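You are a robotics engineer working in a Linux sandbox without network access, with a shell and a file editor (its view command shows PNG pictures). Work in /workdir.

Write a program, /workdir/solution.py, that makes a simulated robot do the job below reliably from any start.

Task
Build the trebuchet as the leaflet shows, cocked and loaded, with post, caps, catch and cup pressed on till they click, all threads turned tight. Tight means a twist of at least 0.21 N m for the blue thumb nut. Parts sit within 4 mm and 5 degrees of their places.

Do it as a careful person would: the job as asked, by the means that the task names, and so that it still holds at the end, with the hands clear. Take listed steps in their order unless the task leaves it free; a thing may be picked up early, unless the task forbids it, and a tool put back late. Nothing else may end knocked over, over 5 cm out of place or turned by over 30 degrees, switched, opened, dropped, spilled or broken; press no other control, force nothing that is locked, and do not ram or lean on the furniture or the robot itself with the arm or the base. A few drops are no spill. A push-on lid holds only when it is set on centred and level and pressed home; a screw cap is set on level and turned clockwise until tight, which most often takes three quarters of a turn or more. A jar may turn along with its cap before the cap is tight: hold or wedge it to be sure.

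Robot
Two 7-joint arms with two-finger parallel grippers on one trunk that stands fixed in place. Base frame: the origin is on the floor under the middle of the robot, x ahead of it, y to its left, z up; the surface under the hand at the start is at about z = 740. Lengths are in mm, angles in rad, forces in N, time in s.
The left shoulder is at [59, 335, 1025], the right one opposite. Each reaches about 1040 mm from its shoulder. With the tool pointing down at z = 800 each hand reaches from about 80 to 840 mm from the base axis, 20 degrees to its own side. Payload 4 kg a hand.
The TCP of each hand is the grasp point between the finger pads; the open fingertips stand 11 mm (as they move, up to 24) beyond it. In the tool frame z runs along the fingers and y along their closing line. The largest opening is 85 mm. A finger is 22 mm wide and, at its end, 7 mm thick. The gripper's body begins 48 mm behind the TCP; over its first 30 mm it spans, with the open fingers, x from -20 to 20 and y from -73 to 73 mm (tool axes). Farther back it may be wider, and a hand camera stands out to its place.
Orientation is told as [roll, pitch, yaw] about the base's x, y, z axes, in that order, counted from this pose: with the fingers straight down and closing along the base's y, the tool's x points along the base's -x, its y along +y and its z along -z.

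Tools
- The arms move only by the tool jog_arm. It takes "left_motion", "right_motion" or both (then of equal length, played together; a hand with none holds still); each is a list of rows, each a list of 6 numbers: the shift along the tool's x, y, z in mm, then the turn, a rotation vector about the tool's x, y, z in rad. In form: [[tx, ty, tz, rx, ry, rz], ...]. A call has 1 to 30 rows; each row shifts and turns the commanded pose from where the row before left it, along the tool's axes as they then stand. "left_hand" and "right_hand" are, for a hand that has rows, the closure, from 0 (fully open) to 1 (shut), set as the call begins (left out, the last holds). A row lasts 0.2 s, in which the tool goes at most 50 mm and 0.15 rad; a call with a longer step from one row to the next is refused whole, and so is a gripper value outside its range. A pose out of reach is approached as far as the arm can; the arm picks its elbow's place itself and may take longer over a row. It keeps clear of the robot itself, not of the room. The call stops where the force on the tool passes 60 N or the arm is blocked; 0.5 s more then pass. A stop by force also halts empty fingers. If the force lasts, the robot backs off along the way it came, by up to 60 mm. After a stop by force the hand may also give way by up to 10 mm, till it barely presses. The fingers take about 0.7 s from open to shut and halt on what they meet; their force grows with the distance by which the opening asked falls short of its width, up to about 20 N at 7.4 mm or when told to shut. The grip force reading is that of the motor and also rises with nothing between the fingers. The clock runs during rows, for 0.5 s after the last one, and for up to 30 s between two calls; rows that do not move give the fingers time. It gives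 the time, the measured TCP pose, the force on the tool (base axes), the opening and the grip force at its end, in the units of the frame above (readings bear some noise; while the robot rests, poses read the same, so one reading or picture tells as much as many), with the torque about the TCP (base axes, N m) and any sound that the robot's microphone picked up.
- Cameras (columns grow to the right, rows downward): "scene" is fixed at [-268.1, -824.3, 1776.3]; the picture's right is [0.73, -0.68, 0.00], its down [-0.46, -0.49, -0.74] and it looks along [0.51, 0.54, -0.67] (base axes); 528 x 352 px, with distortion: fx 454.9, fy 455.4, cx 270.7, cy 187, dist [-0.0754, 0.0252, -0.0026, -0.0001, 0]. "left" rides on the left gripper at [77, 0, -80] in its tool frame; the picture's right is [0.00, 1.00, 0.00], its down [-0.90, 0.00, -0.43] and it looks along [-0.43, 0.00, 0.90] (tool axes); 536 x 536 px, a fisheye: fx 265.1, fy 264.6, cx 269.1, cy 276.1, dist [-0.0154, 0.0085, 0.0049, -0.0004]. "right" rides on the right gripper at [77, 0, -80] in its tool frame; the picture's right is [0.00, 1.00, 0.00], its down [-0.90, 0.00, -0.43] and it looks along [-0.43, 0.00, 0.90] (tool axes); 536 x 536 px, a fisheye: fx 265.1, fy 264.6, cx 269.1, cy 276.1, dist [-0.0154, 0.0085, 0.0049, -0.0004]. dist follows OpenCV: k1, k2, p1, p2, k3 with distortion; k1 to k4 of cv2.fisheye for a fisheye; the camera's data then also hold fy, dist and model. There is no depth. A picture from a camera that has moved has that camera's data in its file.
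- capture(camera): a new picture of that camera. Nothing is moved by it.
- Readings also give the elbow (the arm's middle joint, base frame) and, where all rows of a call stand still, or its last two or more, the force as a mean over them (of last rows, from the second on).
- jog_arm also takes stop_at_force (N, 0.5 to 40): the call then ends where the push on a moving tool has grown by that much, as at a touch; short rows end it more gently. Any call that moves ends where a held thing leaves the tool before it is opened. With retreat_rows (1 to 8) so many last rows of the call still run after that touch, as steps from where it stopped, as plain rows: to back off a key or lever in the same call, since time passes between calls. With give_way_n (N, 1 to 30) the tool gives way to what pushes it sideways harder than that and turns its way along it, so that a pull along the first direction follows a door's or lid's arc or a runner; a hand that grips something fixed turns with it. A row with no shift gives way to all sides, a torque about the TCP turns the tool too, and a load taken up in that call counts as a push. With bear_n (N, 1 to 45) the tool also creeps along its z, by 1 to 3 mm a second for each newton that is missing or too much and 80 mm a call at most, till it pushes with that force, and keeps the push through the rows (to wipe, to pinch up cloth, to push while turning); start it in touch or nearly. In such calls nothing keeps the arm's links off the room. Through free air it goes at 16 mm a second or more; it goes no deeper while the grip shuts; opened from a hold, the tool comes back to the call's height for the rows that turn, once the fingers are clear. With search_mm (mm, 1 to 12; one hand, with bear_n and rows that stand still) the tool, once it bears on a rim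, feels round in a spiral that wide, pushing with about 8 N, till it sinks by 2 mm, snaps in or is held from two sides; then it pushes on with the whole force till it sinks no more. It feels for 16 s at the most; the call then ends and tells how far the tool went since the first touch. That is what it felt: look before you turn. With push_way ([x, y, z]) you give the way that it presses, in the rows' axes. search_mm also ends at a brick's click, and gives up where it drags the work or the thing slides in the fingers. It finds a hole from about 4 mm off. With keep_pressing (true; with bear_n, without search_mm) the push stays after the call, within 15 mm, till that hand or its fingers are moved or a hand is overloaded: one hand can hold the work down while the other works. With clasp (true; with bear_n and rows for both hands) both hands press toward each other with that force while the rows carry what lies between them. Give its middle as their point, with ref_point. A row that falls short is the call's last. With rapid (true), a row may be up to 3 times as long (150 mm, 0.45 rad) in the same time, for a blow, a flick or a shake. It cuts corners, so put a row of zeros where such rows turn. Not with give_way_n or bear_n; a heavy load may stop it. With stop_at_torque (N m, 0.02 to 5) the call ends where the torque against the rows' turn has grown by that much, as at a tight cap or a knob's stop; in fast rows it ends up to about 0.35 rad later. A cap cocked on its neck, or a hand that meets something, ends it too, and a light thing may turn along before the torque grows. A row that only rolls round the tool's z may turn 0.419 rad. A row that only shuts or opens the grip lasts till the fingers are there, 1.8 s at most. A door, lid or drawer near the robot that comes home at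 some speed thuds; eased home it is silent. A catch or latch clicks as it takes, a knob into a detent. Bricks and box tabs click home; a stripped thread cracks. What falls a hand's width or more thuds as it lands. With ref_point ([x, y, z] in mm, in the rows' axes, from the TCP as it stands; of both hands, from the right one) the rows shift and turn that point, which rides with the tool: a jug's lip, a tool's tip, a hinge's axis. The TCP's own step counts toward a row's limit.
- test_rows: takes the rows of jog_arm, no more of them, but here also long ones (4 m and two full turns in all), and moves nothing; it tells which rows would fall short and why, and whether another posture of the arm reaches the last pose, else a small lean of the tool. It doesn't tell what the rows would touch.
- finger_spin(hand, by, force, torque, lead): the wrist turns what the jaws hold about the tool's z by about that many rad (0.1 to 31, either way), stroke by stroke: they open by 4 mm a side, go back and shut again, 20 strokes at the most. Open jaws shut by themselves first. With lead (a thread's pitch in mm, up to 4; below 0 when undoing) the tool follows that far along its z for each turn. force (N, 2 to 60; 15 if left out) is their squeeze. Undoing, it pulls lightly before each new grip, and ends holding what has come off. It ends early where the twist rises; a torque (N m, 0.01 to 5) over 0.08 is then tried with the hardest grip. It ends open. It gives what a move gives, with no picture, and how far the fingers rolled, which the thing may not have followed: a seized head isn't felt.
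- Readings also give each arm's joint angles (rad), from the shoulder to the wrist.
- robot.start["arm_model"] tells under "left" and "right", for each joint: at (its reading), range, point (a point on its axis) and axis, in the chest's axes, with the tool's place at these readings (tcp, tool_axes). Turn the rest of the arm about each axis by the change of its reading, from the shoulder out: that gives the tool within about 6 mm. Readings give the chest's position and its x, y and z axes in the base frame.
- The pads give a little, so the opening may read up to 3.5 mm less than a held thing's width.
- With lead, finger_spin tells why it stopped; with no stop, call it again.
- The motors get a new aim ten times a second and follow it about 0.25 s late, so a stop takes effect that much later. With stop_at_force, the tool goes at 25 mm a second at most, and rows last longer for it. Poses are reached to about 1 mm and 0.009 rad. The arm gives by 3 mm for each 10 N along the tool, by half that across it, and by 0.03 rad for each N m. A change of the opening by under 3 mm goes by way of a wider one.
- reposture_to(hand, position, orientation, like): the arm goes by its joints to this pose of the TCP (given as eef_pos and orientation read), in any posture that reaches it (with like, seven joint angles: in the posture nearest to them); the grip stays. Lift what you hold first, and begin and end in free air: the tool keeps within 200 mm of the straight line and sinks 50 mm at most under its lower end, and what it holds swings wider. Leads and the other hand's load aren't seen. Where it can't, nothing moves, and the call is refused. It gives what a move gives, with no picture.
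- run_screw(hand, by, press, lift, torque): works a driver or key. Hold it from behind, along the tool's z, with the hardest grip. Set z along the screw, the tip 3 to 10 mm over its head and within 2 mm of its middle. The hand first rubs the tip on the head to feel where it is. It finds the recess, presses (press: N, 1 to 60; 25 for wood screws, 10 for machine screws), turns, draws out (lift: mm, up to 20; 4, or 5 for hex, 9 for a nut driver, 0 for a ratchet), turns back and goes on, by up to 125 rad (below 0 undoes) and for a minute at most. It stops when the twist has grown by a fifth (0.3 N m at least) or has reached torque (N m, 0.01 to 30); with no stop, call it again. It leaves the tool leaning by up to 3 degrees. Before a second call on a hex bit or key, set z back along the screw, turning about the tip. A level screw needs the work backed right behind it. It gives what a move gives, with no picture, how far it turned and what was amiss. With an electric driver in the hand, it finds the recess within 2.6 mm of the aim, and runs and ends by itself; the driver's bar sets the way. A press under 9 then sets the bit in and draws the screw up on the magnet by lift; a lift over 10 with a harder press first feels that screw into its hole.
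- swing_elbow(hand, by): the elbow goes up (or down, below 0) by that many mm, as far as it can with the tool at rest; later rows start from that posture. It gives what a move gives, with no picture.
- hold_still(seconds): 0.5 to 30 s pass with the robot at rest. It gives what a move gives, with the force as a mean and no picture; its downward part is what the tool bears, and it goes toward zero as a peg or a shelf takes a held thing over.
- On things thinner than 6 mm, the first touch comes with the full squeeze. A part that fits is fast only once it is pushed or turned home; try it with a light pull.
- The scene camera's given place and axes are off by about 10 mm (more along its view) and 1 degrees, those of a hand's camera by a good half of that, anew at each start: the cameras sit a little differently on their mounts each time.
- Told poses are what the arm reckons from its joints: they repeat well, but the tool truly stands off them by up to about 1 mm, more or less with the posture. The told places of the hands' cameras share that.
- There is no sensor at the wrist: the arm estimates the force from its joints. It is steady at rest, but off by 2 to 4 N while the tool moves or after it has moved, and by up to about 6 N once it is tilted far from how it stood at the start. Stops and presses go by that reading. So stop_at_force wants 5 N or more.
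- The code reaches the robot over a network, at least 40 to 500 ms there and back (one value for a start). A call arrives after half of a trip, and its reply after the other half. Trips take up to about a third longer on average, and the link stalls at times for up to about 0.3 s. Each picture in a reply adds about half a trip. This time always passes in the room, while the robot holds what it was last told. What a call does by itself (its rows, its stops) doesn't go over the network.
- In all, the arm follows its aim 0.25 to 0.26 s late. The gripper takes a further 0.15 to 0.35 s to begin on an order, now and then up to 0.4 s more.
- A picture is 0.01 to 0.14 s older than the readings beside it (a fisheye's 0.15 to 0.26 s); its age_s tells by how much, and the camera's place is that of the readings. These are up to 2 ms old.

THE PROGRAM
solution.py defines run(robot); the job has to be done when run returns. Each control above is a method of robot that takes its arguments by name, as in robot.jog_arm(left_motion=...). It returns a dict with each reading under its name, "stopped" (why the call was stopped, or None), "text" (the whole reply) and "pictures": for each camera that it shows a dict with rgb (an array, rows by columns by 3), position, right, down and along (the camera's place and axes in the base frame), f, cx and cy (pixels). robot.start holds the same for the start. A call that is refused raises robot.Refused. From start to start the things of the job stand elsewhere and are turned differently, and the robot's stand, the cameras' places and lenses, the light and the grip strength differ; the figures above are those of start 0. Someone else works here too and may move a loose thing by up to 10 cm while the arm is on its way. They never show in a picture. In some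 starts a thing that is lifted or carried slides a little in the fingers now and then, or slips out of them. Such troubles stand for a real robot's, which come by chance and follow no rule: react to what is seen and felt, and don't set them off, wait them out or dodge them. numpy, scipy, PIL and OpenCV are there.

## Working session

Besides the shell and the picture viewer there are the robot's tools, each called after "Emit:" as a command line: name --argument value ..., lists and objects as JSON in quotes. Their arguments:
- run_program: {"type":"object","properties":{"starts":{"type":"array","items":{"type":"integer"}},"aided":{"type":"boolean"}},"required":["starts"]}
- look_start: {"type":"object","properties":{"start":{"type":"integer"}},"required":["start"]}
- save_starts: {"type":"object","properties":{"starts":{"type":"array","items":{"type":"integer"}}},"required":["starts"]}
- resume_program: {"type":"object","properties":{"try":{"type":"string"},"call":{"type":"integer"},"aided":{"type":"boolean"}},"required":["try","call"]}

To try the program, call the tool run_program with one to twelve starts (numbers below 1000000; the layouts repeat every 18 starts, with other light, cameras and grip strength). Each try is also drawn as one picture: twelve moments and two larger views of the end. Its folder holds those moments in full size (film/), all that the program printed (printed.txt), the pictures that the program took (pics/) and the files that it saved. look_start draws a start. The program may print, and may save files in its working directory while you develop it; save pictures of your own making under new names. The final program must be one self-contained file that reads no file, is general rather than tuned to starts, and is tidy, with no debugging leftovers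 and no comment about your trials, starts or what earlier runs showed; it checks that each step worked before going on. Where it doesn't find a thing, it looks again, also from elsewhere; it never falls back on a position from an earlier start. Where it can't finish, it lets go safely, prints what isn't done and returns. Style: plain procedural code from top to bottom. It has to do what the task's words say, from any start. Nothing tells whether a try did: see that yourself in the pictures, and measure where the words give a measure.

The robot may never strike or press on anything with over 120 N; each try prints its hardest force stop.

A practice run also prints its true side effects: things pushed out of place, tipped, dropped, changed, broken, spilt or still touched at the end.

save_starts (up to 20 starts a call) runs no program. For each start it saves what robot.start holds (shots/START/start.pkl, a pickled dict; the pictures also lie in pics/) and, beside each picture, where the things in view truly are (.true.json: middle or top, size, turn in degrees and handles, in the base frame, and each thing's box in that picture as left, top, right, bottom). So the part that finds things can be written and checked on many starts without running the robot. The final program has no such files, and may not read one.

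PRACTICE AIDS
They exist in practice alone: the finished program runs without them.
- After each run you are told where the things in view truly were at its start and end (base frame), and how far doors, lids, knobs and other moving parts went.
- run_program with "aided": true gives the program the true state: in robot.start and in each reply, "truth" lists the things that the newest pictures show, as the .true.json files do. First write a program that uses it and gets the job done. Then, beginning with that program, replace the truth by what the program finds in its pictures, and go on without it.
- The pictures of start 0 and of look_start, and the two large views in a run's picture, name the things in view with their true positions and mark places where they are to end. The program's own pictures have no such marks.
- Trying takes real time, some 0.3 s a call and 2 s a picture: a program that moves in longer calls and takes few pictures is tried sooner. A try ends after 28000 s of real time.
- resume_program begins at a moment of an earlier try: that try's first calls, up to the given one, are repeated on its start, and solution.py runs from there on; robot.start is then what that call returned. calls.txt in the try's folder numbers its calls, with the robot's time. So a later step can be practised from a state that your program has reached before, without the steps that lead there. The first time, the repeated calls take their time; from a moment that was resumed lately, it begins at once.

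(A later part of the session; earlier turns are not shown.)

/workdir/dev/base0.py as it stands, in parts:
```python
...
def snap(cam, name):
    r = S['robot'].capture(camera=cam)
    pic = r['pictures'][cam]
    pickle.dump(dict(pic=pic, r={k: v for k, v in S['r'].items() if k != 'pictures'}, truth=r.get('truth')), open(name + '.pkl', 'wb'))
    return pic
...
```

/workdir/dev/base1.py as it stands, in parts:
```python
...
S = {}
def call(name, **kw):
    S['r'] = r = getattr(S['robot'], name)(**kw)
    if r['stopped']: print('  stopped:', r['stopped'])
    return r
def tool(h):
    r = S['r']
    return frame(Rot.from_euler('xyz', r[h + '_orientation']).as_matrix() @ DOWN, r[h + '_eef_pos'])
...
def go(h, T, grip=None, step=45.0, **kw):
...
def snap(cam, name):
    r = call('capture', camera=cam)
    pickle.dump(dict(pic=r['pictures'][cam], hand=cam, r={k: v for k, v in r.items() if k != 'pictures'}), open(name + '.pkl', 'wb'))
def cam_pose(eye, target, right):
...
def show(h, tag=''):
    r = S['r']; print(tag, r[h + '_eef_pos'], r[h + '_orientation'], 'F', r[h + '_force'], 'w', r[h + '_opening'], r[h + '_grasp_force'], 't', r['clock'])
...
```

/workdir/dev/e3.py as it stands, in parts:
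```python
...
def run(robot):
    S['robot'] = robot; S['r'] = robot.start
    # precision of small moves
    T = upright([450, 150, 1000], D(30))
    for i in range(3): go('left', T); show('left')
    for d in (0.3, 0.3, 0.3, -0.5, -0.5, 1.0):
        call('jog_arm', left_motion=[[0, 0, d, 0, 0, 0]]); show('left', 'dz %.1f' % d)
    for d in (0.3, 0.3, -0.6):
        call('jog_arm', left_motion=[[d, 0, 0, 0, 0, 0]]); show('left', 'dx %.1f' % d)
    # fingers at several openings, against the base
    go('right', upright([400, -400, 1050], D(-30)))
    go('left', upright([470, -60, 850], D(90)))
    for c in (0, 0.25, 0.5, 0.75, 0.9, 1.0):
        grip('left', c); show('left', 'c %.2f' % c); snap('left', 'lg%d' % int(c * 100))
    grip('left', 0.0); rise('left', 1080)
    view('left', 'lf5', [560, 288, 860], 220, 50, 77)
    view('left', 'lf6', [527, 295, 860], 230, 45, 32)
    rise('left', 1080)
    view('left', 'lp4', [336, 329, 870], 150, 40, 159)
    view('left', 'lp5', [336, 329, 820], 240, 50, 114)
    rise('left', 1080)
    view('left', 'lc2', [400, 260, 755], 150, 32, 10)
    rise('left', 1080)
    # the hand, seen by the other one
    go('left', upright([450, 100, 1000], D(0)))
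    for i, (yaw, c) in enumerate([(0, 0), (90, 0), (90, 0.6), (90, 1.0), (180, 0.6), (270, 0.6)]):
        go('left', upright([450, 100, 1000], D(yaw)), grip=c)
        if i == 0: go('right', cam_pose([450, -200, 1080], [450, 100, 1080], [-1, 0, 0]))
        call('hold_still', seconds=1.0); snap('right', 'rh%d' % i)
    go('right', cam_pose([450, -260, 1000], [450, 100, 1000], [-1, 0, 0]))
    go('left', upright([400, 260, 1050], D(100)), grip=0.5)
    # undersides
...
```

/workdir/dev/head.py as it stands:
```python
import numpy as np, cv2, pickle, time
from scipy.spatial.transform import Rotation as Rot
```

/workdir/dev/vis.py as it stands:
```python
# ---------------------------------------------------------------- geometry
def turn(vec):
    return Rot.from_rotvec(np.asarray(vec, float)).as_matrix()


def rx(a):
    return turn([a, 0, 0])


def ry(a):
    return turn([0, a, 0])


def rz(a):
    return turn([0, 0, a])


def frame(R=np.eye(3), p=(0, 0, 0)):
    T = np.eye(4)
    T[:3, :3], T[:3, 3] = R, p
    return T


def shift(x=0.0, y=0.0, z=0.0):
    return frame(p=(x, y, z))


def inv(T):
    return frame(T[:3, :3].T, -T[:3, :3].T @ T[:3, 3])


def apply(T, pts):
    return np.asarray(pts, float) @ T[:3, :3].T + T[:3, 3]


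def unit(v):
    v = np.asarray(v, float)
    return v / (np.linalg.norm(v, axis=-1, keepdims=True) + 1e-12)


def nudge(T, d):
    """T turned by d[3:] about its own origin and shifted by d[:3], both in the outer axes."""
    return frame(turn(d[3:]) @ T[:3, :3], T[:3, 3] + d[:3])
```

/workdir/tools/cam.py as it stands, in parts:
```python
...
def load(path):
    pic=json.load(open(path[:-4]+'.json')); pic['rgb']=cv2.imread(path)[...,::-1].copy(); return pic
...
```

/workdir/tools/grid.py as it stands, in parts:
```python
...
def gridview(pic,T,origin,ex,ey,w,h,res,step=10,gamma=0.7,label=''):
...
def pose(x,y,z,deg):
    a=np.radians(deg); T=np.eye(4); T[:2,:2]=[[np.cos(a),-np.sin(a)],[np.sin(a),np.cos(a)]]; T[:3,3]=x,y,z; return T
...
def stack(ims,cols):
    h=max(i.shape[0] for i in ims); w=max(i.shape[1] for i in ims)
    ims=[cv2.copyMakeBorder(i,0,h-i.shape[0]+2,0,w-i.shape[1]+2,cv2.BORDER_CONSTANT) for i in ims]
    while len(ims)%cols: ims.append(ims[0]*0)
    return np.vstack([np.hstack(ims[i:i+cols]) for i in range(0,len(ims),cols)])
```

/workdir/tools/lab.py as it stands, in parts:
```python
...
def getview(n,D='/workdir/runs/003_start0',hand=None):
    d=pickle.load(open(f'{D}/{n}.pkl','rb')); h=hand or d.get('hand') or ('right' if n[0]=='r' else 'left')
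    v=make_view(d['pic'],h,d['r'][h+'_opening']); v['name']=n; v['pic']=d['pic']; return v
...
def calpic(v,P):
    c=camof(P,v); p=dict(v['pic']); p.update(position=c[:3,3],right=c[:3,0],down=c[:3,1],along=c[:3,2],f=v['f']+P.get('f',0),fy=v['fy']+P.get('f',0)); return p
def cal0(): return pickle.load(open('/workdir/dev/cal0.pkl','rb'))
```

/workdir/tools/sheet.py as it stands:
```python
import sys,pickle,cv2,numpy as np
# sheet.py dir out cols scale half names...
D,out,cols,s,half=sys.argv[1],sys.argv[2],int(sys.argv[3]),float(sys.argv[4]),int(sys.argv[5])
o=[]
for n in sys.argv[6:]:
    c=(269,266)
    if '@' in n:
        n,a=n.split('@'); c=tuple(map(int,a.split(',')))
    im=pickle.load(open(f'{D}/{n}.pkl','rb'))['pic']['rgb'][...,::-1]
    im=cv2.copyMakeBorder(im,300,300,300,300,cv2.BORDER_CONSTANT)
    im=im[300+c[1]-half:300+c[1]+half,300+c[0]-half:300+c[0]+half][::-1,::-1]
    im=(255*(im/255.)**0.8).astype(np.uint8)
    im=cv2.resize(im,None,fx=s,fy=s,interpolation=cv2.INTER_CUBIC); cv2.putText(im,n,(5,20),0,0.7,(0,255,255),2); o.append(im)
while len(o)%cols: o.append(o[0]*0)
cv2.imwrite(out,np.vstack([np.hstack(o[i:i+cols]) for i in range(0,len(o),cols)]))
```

Emit:
run_program --starts '[0]'

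```text
start 0: the program crashed; ended at 29 s after 31 calls; force stops 0; side effects: none; picture: runs/004_start0/film.png
truly, at the start (base frame, mm): trebuchet base middle [470.0, -33.0, 759.0], turned -89.0 degrees; ballast block middle [547.0, -248.0, 755.0], turned 70.0 degrees; ballast block middle [349.0, -327.0, 755.0], turned -5.0 degrees; tower frame middle [527.0, 295.0, 830.0], turned -103.0 degrees; tower frame middle [595.0, 280.0, 830.0], turned -103.0 degrees; cross tie middle [337.0, 399.0, 744.0], turned 8.0 degrees; cross tie middle [308.0, 237.0, 744.0], turned -74.0 degrees; throwing arm middle [602.0, -53.0, 779.0], turned -90.0 degrees; counterweight disc middle [333.0, -479.0, 744.0], turned 98.0 degrees; counterweight disc middle [370.0, -398.0, 744.0], turned -68.0 degrees; counterweight disc middle [372.0, -244.0, 744.0], turned 93.0 degrees; contest ball middle [466.0, -378.0, 766.0], turned -111.0 degrees; bearing cap middle [578.0, 421.0, 747.0], turned -17.0 degrees; bearing cap middle [315.0, 55.0, 747.0], turned -86.0 degrees; catch post middle [336.0, 329.0, 817.0], turned 159.0 degrees; arm catch middle [400.0, 260.0, 754.0], turned 10.0 degrees
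truly, at the end (base frame, mm): trebuchet base middle [470.0, -33.0, 759.0], turned -89.0 degrees; ballast block middle [547.0, -248.0, 755.0], turned 70.0 degrees; ballast block middle [349.0, -327.0, 755.0], turned -5.0 degrees; tower frame middle [527.0, 295.0, 830.0], turned -103.0 degrees; tower frame middle [595.0, 280.0, 830.0], turned -103.0 degrees; cross tie middle [337.0, 399.0, 744.0], turned 8.0 degrees; cross tie middle [308.0, 237.0, 744.0], turned -74.0 degrees; throwing arm middle [602.0, -53.0, 779.0], turned -90.0 degrees; counterweight disc middle [333.0, -479.0, 744.0], turned 98.0 degrees; counterweight disc middle [370.0, -398.0, 744.0], turned -68.0 degrees; counterweight disc middle [372.0, -244.0, 744.0], turned 93.0 degrees; contest ball middle [466.0, -378.0, 766.0], turned -111.0 degrees; bearing cap middle [578.0, 421.0, 747.0], turned -17.0 degrees; bearing cap middle [315.0, 55.0, 747.0], turned -86.0 degrees; catch post middle [336.0, 329.0, 817.0], turned 159.0 degrees; arm catch middle [400.0, 260.0, 754.0], turned 10.0 degrees
 [449.9, 148.9, 999.2] [0.002, 0.003, 0.524] F [0.2, -1.1, -1.5] w 85.2 0.1 t 1.6
 [450.0, 150.7, 1000.7] [-0.002, 0.002, 0.522] F [0.1, -1.1, -1.2] w 85.2 0.1 t 2.3
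 [449.8, 150.4, 1000.7] [0.002, -0.005, 0.522] F [-0.6, -0.3, -1.5] w 85.2 0.1 t 3.3
dz 0.3 [449.6, 150.3, 999.7] [0.002, -0.005, 0.522] F [-0.5, -0.6, -1.6] w 85.2 0.0 t 4.0
dz 0.3 [449.7, 150.3, 999.7] [0.002, -0.005, 0.522] F [-0.3, -0.3, -1.5] w 85.2 0.0 t 4.8
dz 0.3 [449.7, 150.3, 999.7] [0.002, -0.005, 0.522] F [-0.4, -0.2, -1.4] w 85.2 0.0 t 5.5
dz -0.5 [449.7, 150.3, 999.7] [0.002, -0.005, 0.522] F [-0.4, -0.1, -1.5] w 85.2 0.1 t 6.2
dz -0.5 [449.7, 150.3, 999.7] [0.002, -0.005, 0.522] F [-0.3, 0.0, -1.3] w 85.2 0.0 t 7.0
dz 1.0 [449.7, 150.3, 999.7] [0.002, -0.005, 0.522] F [-0.1, 0.1, -1.0] w 85.2 0.1 t 7.7
dx 0.3 [449.7, 150.3, 999.7] [0.002, -0.005, 0.522] F [-0.2, 0.0, -0.9] w 85.2 0.1 t 8.5
dx 0.3 [449.7, 150.3, 999.7] [0.002, -0.005, 0.522] F [-0.1, 0.0, -0.7] w 85.2 0.0 t 9.2
dx -0.6 [449.7, 150.3, 999.7] [0.002, -0.005, 0.522] F [-0.1, 0.0, -0.7] w 85.2 0.1 t 10.0
c 0.00 [470.7, -60.6, 849.5] [0.0, 0.004, 1.576] F [0.8, 0.3, -1.3] w 85.2 0.1 t 14.8
c 0.25 [470.7, -60.6, 849.6] [0.0, 0.004, 1.576] F [1.0, 0.2, -1.4] w 64.5 0.0 t 16.1
c 0.50 [470.7, -60.6, 849.6] [0.0, 0.004, 1.576] F [0.8, 0.1, -1.4] w 42.5 0.1 t 17.4
c 0.75 [470.7, -60.7, 849.6] [0.0, 0.004, 1.576] F [0.8, -0.1, -1.7] w 21.2 0.1 t 18.6
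c 0.90 [470.7, -60.7, 849.6] [0.0, 0.004, 1.576] F [0.8, -0.2, -1.9] w 8.8 0.2 t 19.8
c 1.00 [470.7, -60.7, 849.6] [0.0, 0.004, 1.576] F [0.7, -0.4, -1.8] w 0.0 16.3 t 21.2
Traceback (most recent call last):
  File "solution.py", line 126, in run
    view('left', 'lf5', [560, 288, 860], 220, 50, 77)
    ~~~~^^^^^^^^^^^^^^^^^^^^^^^^^^^^^^^^^^^^^^^^^^^^^
  File "solution.py", line 104, in view
    if np.linalg.norm(tool(h)[:3, 3] - T[:3, 3]) > 6: print(name, 'short', tool(h)[:3, 3] - T[:3, 3], S['r'][h + '_joint angles'])
                      ~~~~^^^
  File "solution.py", line 58, in tool
    return frame(Rot.from_euler('xyz', r[h + '_orientation']).as_matrix() @ DOWN, r[h + '_eef_pos'])
                                       ~^^^^^^^^^^^^^^^^^^^^
KeyError: 'left_orientation'
```

```bash
cd /workdir
python3 - <<'E'
s=open('/workdir/dev/base1.py').read()
s=s.replace("    r = call('capture', camera=cam)\n","    r = S['robot'].capture(camera=cam)\n").replace("r={k: v for k, v in r.items() if k != 'pictures'}","r={k: v for k, v in S['r'].items() if k != 'pictures'}")
open('/workdir/dev/base1.py','w').write(s)
s=open('/workdir/dev/e3.py').read()
a=s.index("    for i in range(3): go('left', T)"); b=s.index("    # fingers at")
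s=s[:a]+'''    go('left', T); show('left')
    for i in range(8):
        call('jog_arm', left_motion=[[0, 0.4, 0, 0, 0, 0]]); show('left', 'dy')
    for i in range(3):
        call('hold_still', seconds=1.5); show('left', 'hold')
    rng = np.random.default_rng(0)
    for mode in (0, 1):
        E = []
        for i in range(8):
            d = rng.uniform(-8, 8, 3); d[2] = 15 * (-1) ** i
            T0 = tool('left')
            rows = [[*d, 0, 0, 0]]
            if mode:
                prev = np.zeros(6)
                for k, a in enumerate((3, -2.2, 1.6, -1.1, 0.7, -0.4, 0)):
                    cur = a * np.array([1, 1, 0.6, 0.004, -0.004, 0.004]); rows.append([float(v) for v in cur - prev]); prev = cur
            call('jog_arm', left_motion=[[float(v) for v in r] for r in rows])
            e = inv(T0 @ shift(*d)) @ tool('left'); E.append(np.r_[e[:3, 3], 1000 * Rot.from_matrix(e[:3, :3]).as_rotvec()])
        print(np.round(E, 1))
'''+s[b:]
open('/workdir/dev/e3.py','w').write(s)
E
cat dev/head.py dev/vis.py dev/base1.py dev/e3.py > solution.py
```

```text
(no output)
```

Emit:
run_program --starts '[0]' --aided true

```text
start 0: the program ran to its end; ended at 193 s after 133 calls; force stops 0; side effects: none; picture: runs/005_start0/film.png
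truly, at the start (base frame, mm): trebuchet base middle [470.0, -33.0, 759.0], turned -89.0 degrees; ballast block middle [547.0, -248.0, 755.0], turned 70.0 degrees; ballast block middle [349.0, -327.0, 755.0], turned -5.0 degrees; tower frame middle [527.0, 295.0, 830.0], turned -103.0 degrees; tower frame middle [595.0, 280.0, 830.0], turned -103.0 degrees; cross tie middle [337.0, 399.0, 744.0], turned 8.0 degrees; cross tie middle [308.0, 237.0, 744.0], turned -74.0 degrees; throwing arm middle [602.0, -53.0, 779.0], turned -90.0 degrees; counterweight disc middle [333.0, -479.0, 744.0], turned 98.0 degrees; counterweight disc middle [370.0, -398.0, 744.0], turned -68.0 degrees; counterweight disc middle [372.0, -244.0, 744.0], turned 93.0 degrees; contest ball middle [466.0, -378.0, 766.0], turned -111.0 degrees; bearing cap middle [578.0, 421.0, 747.0], turned -17.0 degrees; bearing cap middle [315.0, 55.0, 747.0], turned -86.0 degrees; catch post middle [336.0, 329.0, 817.0], turned 159.0 degrees; arm catch middle [400.0, 260.0, 754.0], turned 10.0 degrees
truly, at the end (base frame, mm): trebuchet base middle [470.0, -33.0, 759.0], turned -89.0 degrees; ballast block middle [547.0, -248.0, 755.0], turned 70.0 degrees; ballast block middle [349.0, -327.0, 755.0], turned -5.0 degrees; tower frame middle [527.0, 295.0, 830.0], turned -103.0 degrees; tower frame middle [595.0, 280.0, 830.0], turned -103.0 degrees; cross tie middle [337.0, 399.0, 744.0], turned 8.0 degrees; cross tie middle [308.0, 237.0, 744.0], turned -74.0 degrees; throwing arm middle [602.0, -53.0, 779.0], turned -90.0 degrees; counterweight disc middle [333.0, -479.0, 744.0], turned 98.0 degrees; counterweight disc middle [370.0, -398.0, 744.0], turned -68.0 degrees; counterweight disc middle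 [372.0, -244.0, 744.0], turned 93.0 degrees; contest ball middle [466.0, -378.0, 766.0], turned -111.0 degrees; bearing cap middle [578.0, 421.0, 747.0], turned -17.0 degrees; bearing cap middle [315.0, 55.0, 747.0], turned -86.0 degrees; catch post middle [337.0, 330.0, 817.0], turned 157.0 degrees; arm catch middle [401.0, 260.0, 754.0], turned 10.0 degrees
0. ]
 [-0.7 -0.  -0.7  2.   0.  -2. ]]
[[ 0.4 -0.4  0.9  2.   0.   4. ]
 [-0.1  0.5 -1.3 -2.  -3.   3. ]
 [ 0.6 -0.1  0.3  0.   0.  -3. ]
 [-0.  -0.9 -0.1 -2.   2.   3. ]
 [ 0.2  0.4 -0.9 -2.  -2.  -0. ]
 [ 0.4 -0.3  0.3  2.   4.  -4. ]
 [ 0.3  0.6 -0.7  6.  -4.   4. ]
 [-0.3 -0.9 -0.5 -8.   1.  -0. ]]
c 0.00 [470.6, -60.3, 850.2] [-0.002, 0.002, 1.569] F [0.0, 0.3, -1.4] w 85.2 0.0 t 43.5
c 0.25 [470.7, -60.3, 850.1] [-0.002, 0.002, 1.569] F [0.3, 0.0, -0.8] w 64.5 0.1 t 44.8
c 0.50 [470.7, -60.3, 850.1] [-0.002, 0.002, 1.569] F [0.2, 0.2, -1.0] w 42.5 0.1 t 46.0
c 0.75 [470.7, -60.3, 850.1] [-0.002, 0.002, 1.569] F [0.5, 0.3, -1.3] w 21.2 0.1 t 47.2
c 0.90 [470.7, -60.3, 850.1] [-0.002, 0.002, 1.569] F [0.7, 0.4, -1.1] w 8.8 0.1 t 48.4
c 1.00 [470.7, -60.3, 850.1] [-0.002, 0.002, 1.569] F [0.3, 0.7, -1.1] w 0.0 16.6 t 49.7
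lc2 short [ 4.98916594 -5.6516977  55.91135619] [0.08, 0.339, -0.614, 2.473, 1.442, 0.593, 0.738]
catch [400.1, 259.3, 784.7] [0.004, 0.0, 1.742] F [-0.1, 0.7, -3.9] w 34.0 0.1 t 124.9
shut [400.1, 259.3, 784.5] [0.0, 0.005, 1.742] F [1.0, 0.9, -1.7] w 6.0 19.3 t 126.2
   > []
up [399.7, 259.2, 1000.4] [0.0, 0.005, 1.742] F [0.0, 2.1, -2.6] w 6.0 19.1 t 127.8
out [451.0, -109.4, 1009.6] [-0.009, 1.309, 1.562] F [3.6, 2.1, -6.4] w 6.0 18.6 t 131.9
  stopped: stopped in row 1 (left hand): the force on the tool changed by as much as was asked; the commanded pose now lies on the row's line, as far along as the tool got
down [400.2, 259.9, 784.4] [-0.003, -0.002, 1.746] F [0.0, 0.5, -1.3] w 6.0 19.1 t 140.2
   > ["stopped in row 1 (left hand): the force on the tool changed by as much as was asked; the commanded pose now lies on the row's line, as far along as the tool got"]
cap [314.8, 54.7, 766.6] [0.002, 0.0, 1.637] F [0.9, 0.3, -2.0] w 34.0 0.0 t 149.5
shut [314.8, 54.8, 766.5] [0.002, -0.002, 1.646] F [0.9, 0.2, -1.2] w 14.8 19.7 t 150.7
   > []
up [314.9, 56.2, 1000.1] [0.0, 0.0, 1.646] F [-1.4, 1.5, -2.6] w 14.8 20.0 t 152.4
out [449.2, -110.0, 1010.8] [0.004, 1.309, 1.569] F [4.1, 1.6, -2.8] w 14.8 19.5 t 156.5
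  stopped: stopped in row 1 (left hand): the force on the tool changed by as much as was asked; the commanded pose now lies on the row's line, as far along as the tool got
down [314.8, 55.4, 766.3] [-0.002, 0.002, 1.637] F [0.8, 0.8, -2.2] w 14.5 19.6 t 164.3
   > ["stopped in row 1 (left hand): the force on the tool changed by as much as was asked; the commanded pose now lies on the row's line, as far along as the tool got"]
```

```bash
cd /workdir; head -c 3000 runs/005_start0/printed.txt
```

```text
 [449.7, 149.2, 999.7] [0.002, 0.003, 0.518] F [0.2, -1.1, -1.4] w 85.2 0.1 t 1.6
dy [449.6, 149.5, 999.7] [0.0, 0.003, 0.527] F [0.6, -0.6, -1.3] w 85.2 0.1 t 2.3
dy [449.6, 149.5, 999.7] [0.0, 0.003, 0.525] F [0.3, -0.6, -1.1] w 85.2 0.0 t 3.3
dy [449.5, 151.0, 999.6] [0.0, 0.003, 0.525] F [0.3, -1.0, -1.1] w 85.2 0.0 t 4.0
dy [449.5, 150.9, 999.7] [0.0, 0.003, 0.525] F [0.6, -0.6, -1.0] w 85.2 0.1 t 4.8
dy [448.8, 151.7, 999.7] [0.0, 0.003, 0.525] F [0.6, -0.5, -1.3] w 85.2 0.1 t 5.5
dy [448.7, 151.6, 999.8] [0.0, 0.003, 0.525] F [0.4, -0.4, -1.4] w 85.2 0.0 t 6.2
dy [448.7, 151.6, 999.8] [0.0, 0.003, 0.525] F [0.5, -0.3, -1.2] w 85.2 0.0 t 7.0
dy [448.1, 152.5, 999.7] [0.0, 0.003, 0.527] F [1.0, 0.0, -0.1] w 85.2 0.1 t 7.7
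hold [448.1, 152.4, 999.7] [0.0, 0.003, 0.525] F [0.9, -0.2, 0.3] w 85.2 0.0 t 9.8
hold [448.1, 152.4, 999.7] [0.0, 0.003, 0.525] F [0.3, -0.5, 0.7] w 85.2 0.2 t 11.8
hold [448.1, 152.4, 999.7] [0.0, 0.003, 0.525] F [-0.1, -0.1, 0.4] w 85.2 0.1 t 13.9
[[ 0.5  0.1  0.1 -2.   0.  -2. ]
 [-1.3 -0.3 -1.   4.   0.  -0. ]
 [ 0.3  0.2  0.6 -4.  -0.   0. ]
 [ 0.2  0.4  0.4  2.  -0.  -0. ]
 [ 0.2 -0.5 -0.6 -2.  -0.   2. ]
 [ 0.1  0.6 -0.2  2.  -0.  -0. ]
 [ 0.2 -0.1  0.6 -2.   0.   0. ]
 [-0.7 -0.  -0.7  2.   0.  -2. ]]
[[ 0.4 -0.4  0.9  2.   0.   4. ]
 [-0.1  0.5 -1.3 -2.  -3.   3. ]
 [ 0.6 -0.1  0.3  0.   0.  -3. ]
 [-0.  -0.9 -0.1 -2.   2.   3. ]
 [ 0.2  0.4 -0.9 -2.  -2.  -0. ]
 [ 0.4 -0.3  0.3  2.   4.  -4. ]
 [ 0.3  0.6 -0.7  6.  -4.   4. ]
 [-0.3 -0.9 -0.5 -8.   1.  -0. ]]
c 0.00 [470.6, -60.3, 850.2] [-0.002, 0.002, 1.569] F [0.0, 0.3, -1.4] w 85.2 0.0 t 43.5
c 0.25 [470.7, -60.3, 850.1] [-0.002, 0.002, 1.569] F [0.3, 0.0, -0.8] w 64.5 0.1 t 44.8
c 0.50 [470.7, -60.3, 850.1] [-0.002, 0.002, 1.569] F [0.2, 0.2, -1.0] w 42.5 0.1 t 46.0
c 0.75 [470.7, -60.3, 850.1] [-0.002, 0.002, 1.569] F [0.5, 0.3, -1.3] w 21.2 0.1 t 47.2
c 0.90 [470.7, -60.3, 850.1] [-0.002, 0.002, 1.569] F [0.7, 0.4, -1.1] w 8.8 0.1 t 48.4
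c 1.00 [470.7, -60.3, 850.1] [-0.002, 0.002, 1.569] F [0.3, 0.7, -1.1] w 0.0 16.6 t 49.7
lc2 short [ 4.98916594 -5.6516977  55.91135619] [0.08, 0.339, -0.614, 2.473, 1.442, 0.593, 0.738]
catch [400.1, 259.3, 784.7] [0.004, 0.0, 1.742] F [-0.1, 0.7, -3.9] w 34.0 0.1 t 124.9
shut [400.1, 259.3, 784.5] [0.0, 0.005, 1.742] F [1.0, 0.9, -1.7] w 6.0 19.3 t 126.2
   > []
up [399.7, 259.2, 1000.4] [0.0, 0.005, 1.742] F [0.0, 2.1, -2.6] w 6.0 19.1 t 127.8
out [451.0, -109.4, 1009.6] [-0.009, 1.309, 1.562] F [3.6, 2.1, -6.4] w 6.0 18.6 t 131.9
  stopped: stopped in row 1 (left hand): the force on the tool changed by as much as was asked; the commanded pose now lies on the row's line, as far along as the tool got
down [400.2, 259.9, 784.4] [-0.003, -0.002, 1.746] F [0.0, 0.5, -1.3] w 6.0 19.1 t 140.2
   > ["stopped in row 1 (left hand): the force on the tool changed by as much as was asked; the commanded pose now lies on the row's line, as far along as the tool got"]
cap [314.8, 54.7, 766.6] [0.002, 0.0, 1.637] F [0.9, 0.3, -2.0] w 
```

```bash
cd /workdir; python3 - <<'E'
import sys; sys.path.insert(0,'/workdir/tools')
from lab import *
P=cal0(); D='/workdir/runs/005_start0'
o=[]
for i in (0,1,2,3,4,5):
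    d=pickle.load(open(f'{D}/rh{i}.pkl','rb')); r=d['r']
    T=frame(Rot.from_euler('xyz',r['left_orientation']).as_matrix()@np.diag([-1,1,-1]),r['left_eef_pos'])
    p=calpic(getview(f'rh{i}',D),P)
    ex=[1,0,0] if i in(0,4) else [0,1,0]
    o.append(gridview(p,T,[0,0,-110],ex,[0,0,1],260,300,2,step=20,gamma=0.5,label=f"{i} w={r['left_opening']}"))
cv2.imwrite('/workdir/tmp/a.png',stack(o,3))
E
python3 tools/sheet.py runs/005_start0 tmp/b.png 4 2.8 70 rcatch0@269,250 rcatch1@255,270 rcap0@269,250 rcap1@255,270 rc2 rc3 lp4@269,250 lf5
```

```text
(no output)
```

View /workdir/tmp/a.png

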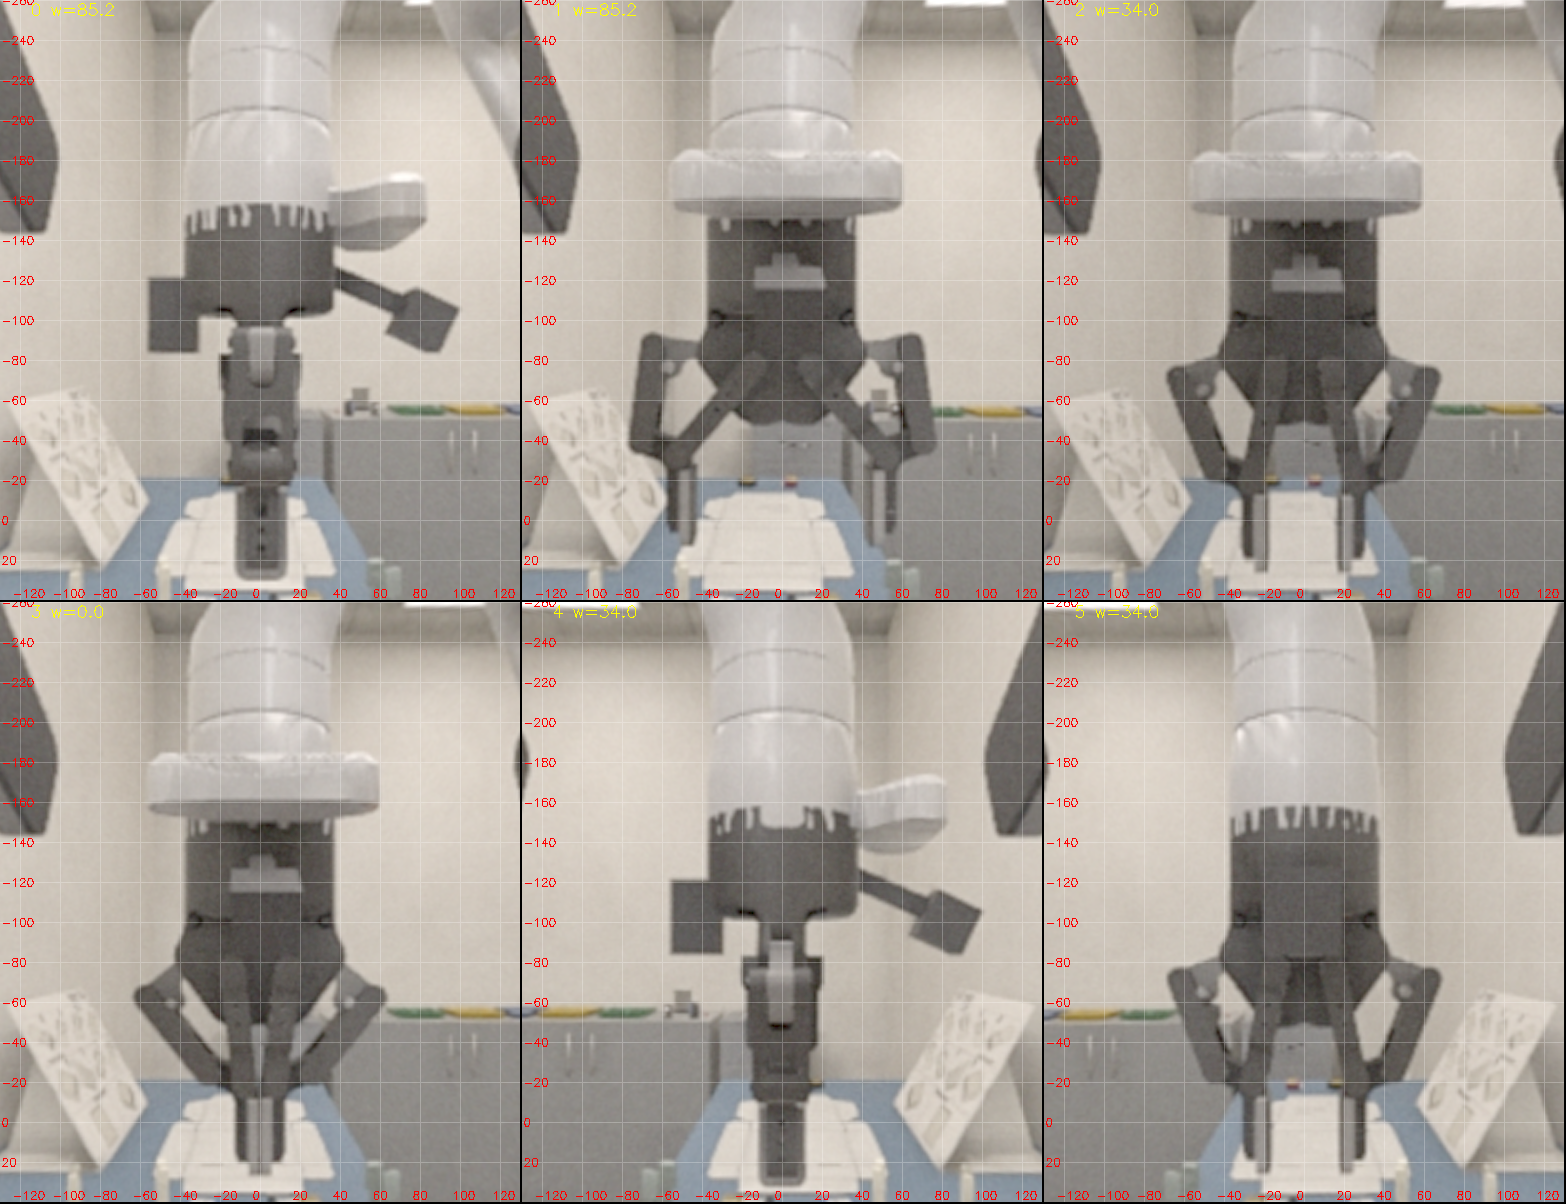

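View /workdir/tmp/b.png

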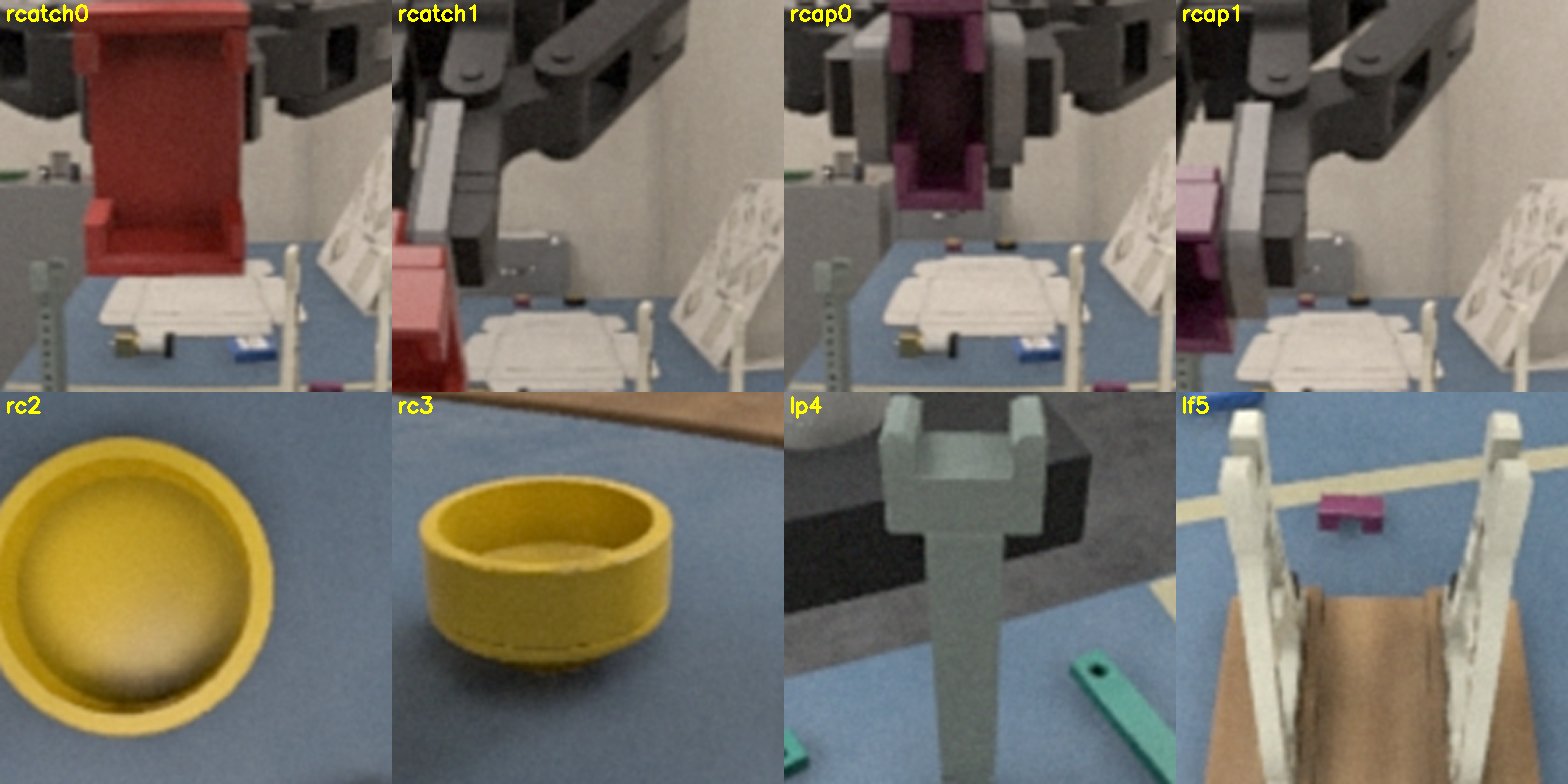

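```bash
cd /workdir
python3 - <<'E'
import sys; sys.path.insert(0,'/workdir/tools')
from lab import *
P=cal0(); D5='/workdir/runs/005_start0'; g=lambda n,D='/workdir/runs/003_start0': calpic(getview(n,D),P)
T=pose(336,329,740,159)
o=[gridview(g('lp4',D5),T,[-8,0,140],[0,-1,0],[0,0,-1],50,56,7.5,step=5,label='post')]
T=pose(400,260,740,10)
o+=[gridview(g('lc2',D5),T,[-11.5,0,20],[0,-1,0],[0,0,-1],50,56,7.5,step=5,label='catch')]
o+=[gridview(g('lc0'),T,[0,0,17],[0,-1,0],[-1,0,0],50,56,7.5,step=5,label='catch top17')]
T=pose(315,55,740,-86)
o+=[gridview(g('rk1'),T,[0,-7.5,12],[1,0,0],[0,0,-1],50,56,7.5,step=5,label='cap')]
T=pose(308,237,740,-74)
o+=[gridview(g('lp0'),T,[30,0,9],[1,0,0],[0,-1,0],50,56,7.5,step=5,label='tie')]
p=g('rc2',D5); print(onz(p,(269+70-127/2.8,266+70-(585-392)/2.8),765))
c=onz(p,(269+70-127/2.8,266+70-(585-392)/2.8),765); T=pose(c[0],c[1],740,-60)
o+=[gridview(g('rc3',D5),T,[0,0,15],[0,-1,0],[0,0,-1],50,56,7.5,step=5,label='cup')]
o+=[gridview(p,T,[0,0,25],[0,-1,0],[-1,0,0],50,56,7.5,step=5,label='cup')]
p=g('rn1'); c=onz(p,(269+80-281/3.3,266+80-(872-528)/3.3),752); print(c); T=pose(c[0],c[1],740,0)
o+=[gridview(g('rn0'),T,[0,0,12],[0,-1,0],[-1,0,0],50,56,7.5,step=5,label='nut')]
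cv2.imwrite('/workdir/tmp/a.png',stack(o,4))
E
```

```text
[ 625.08 -366.96  765.  ]
[ 357.03 -178.76  752.  ]
```

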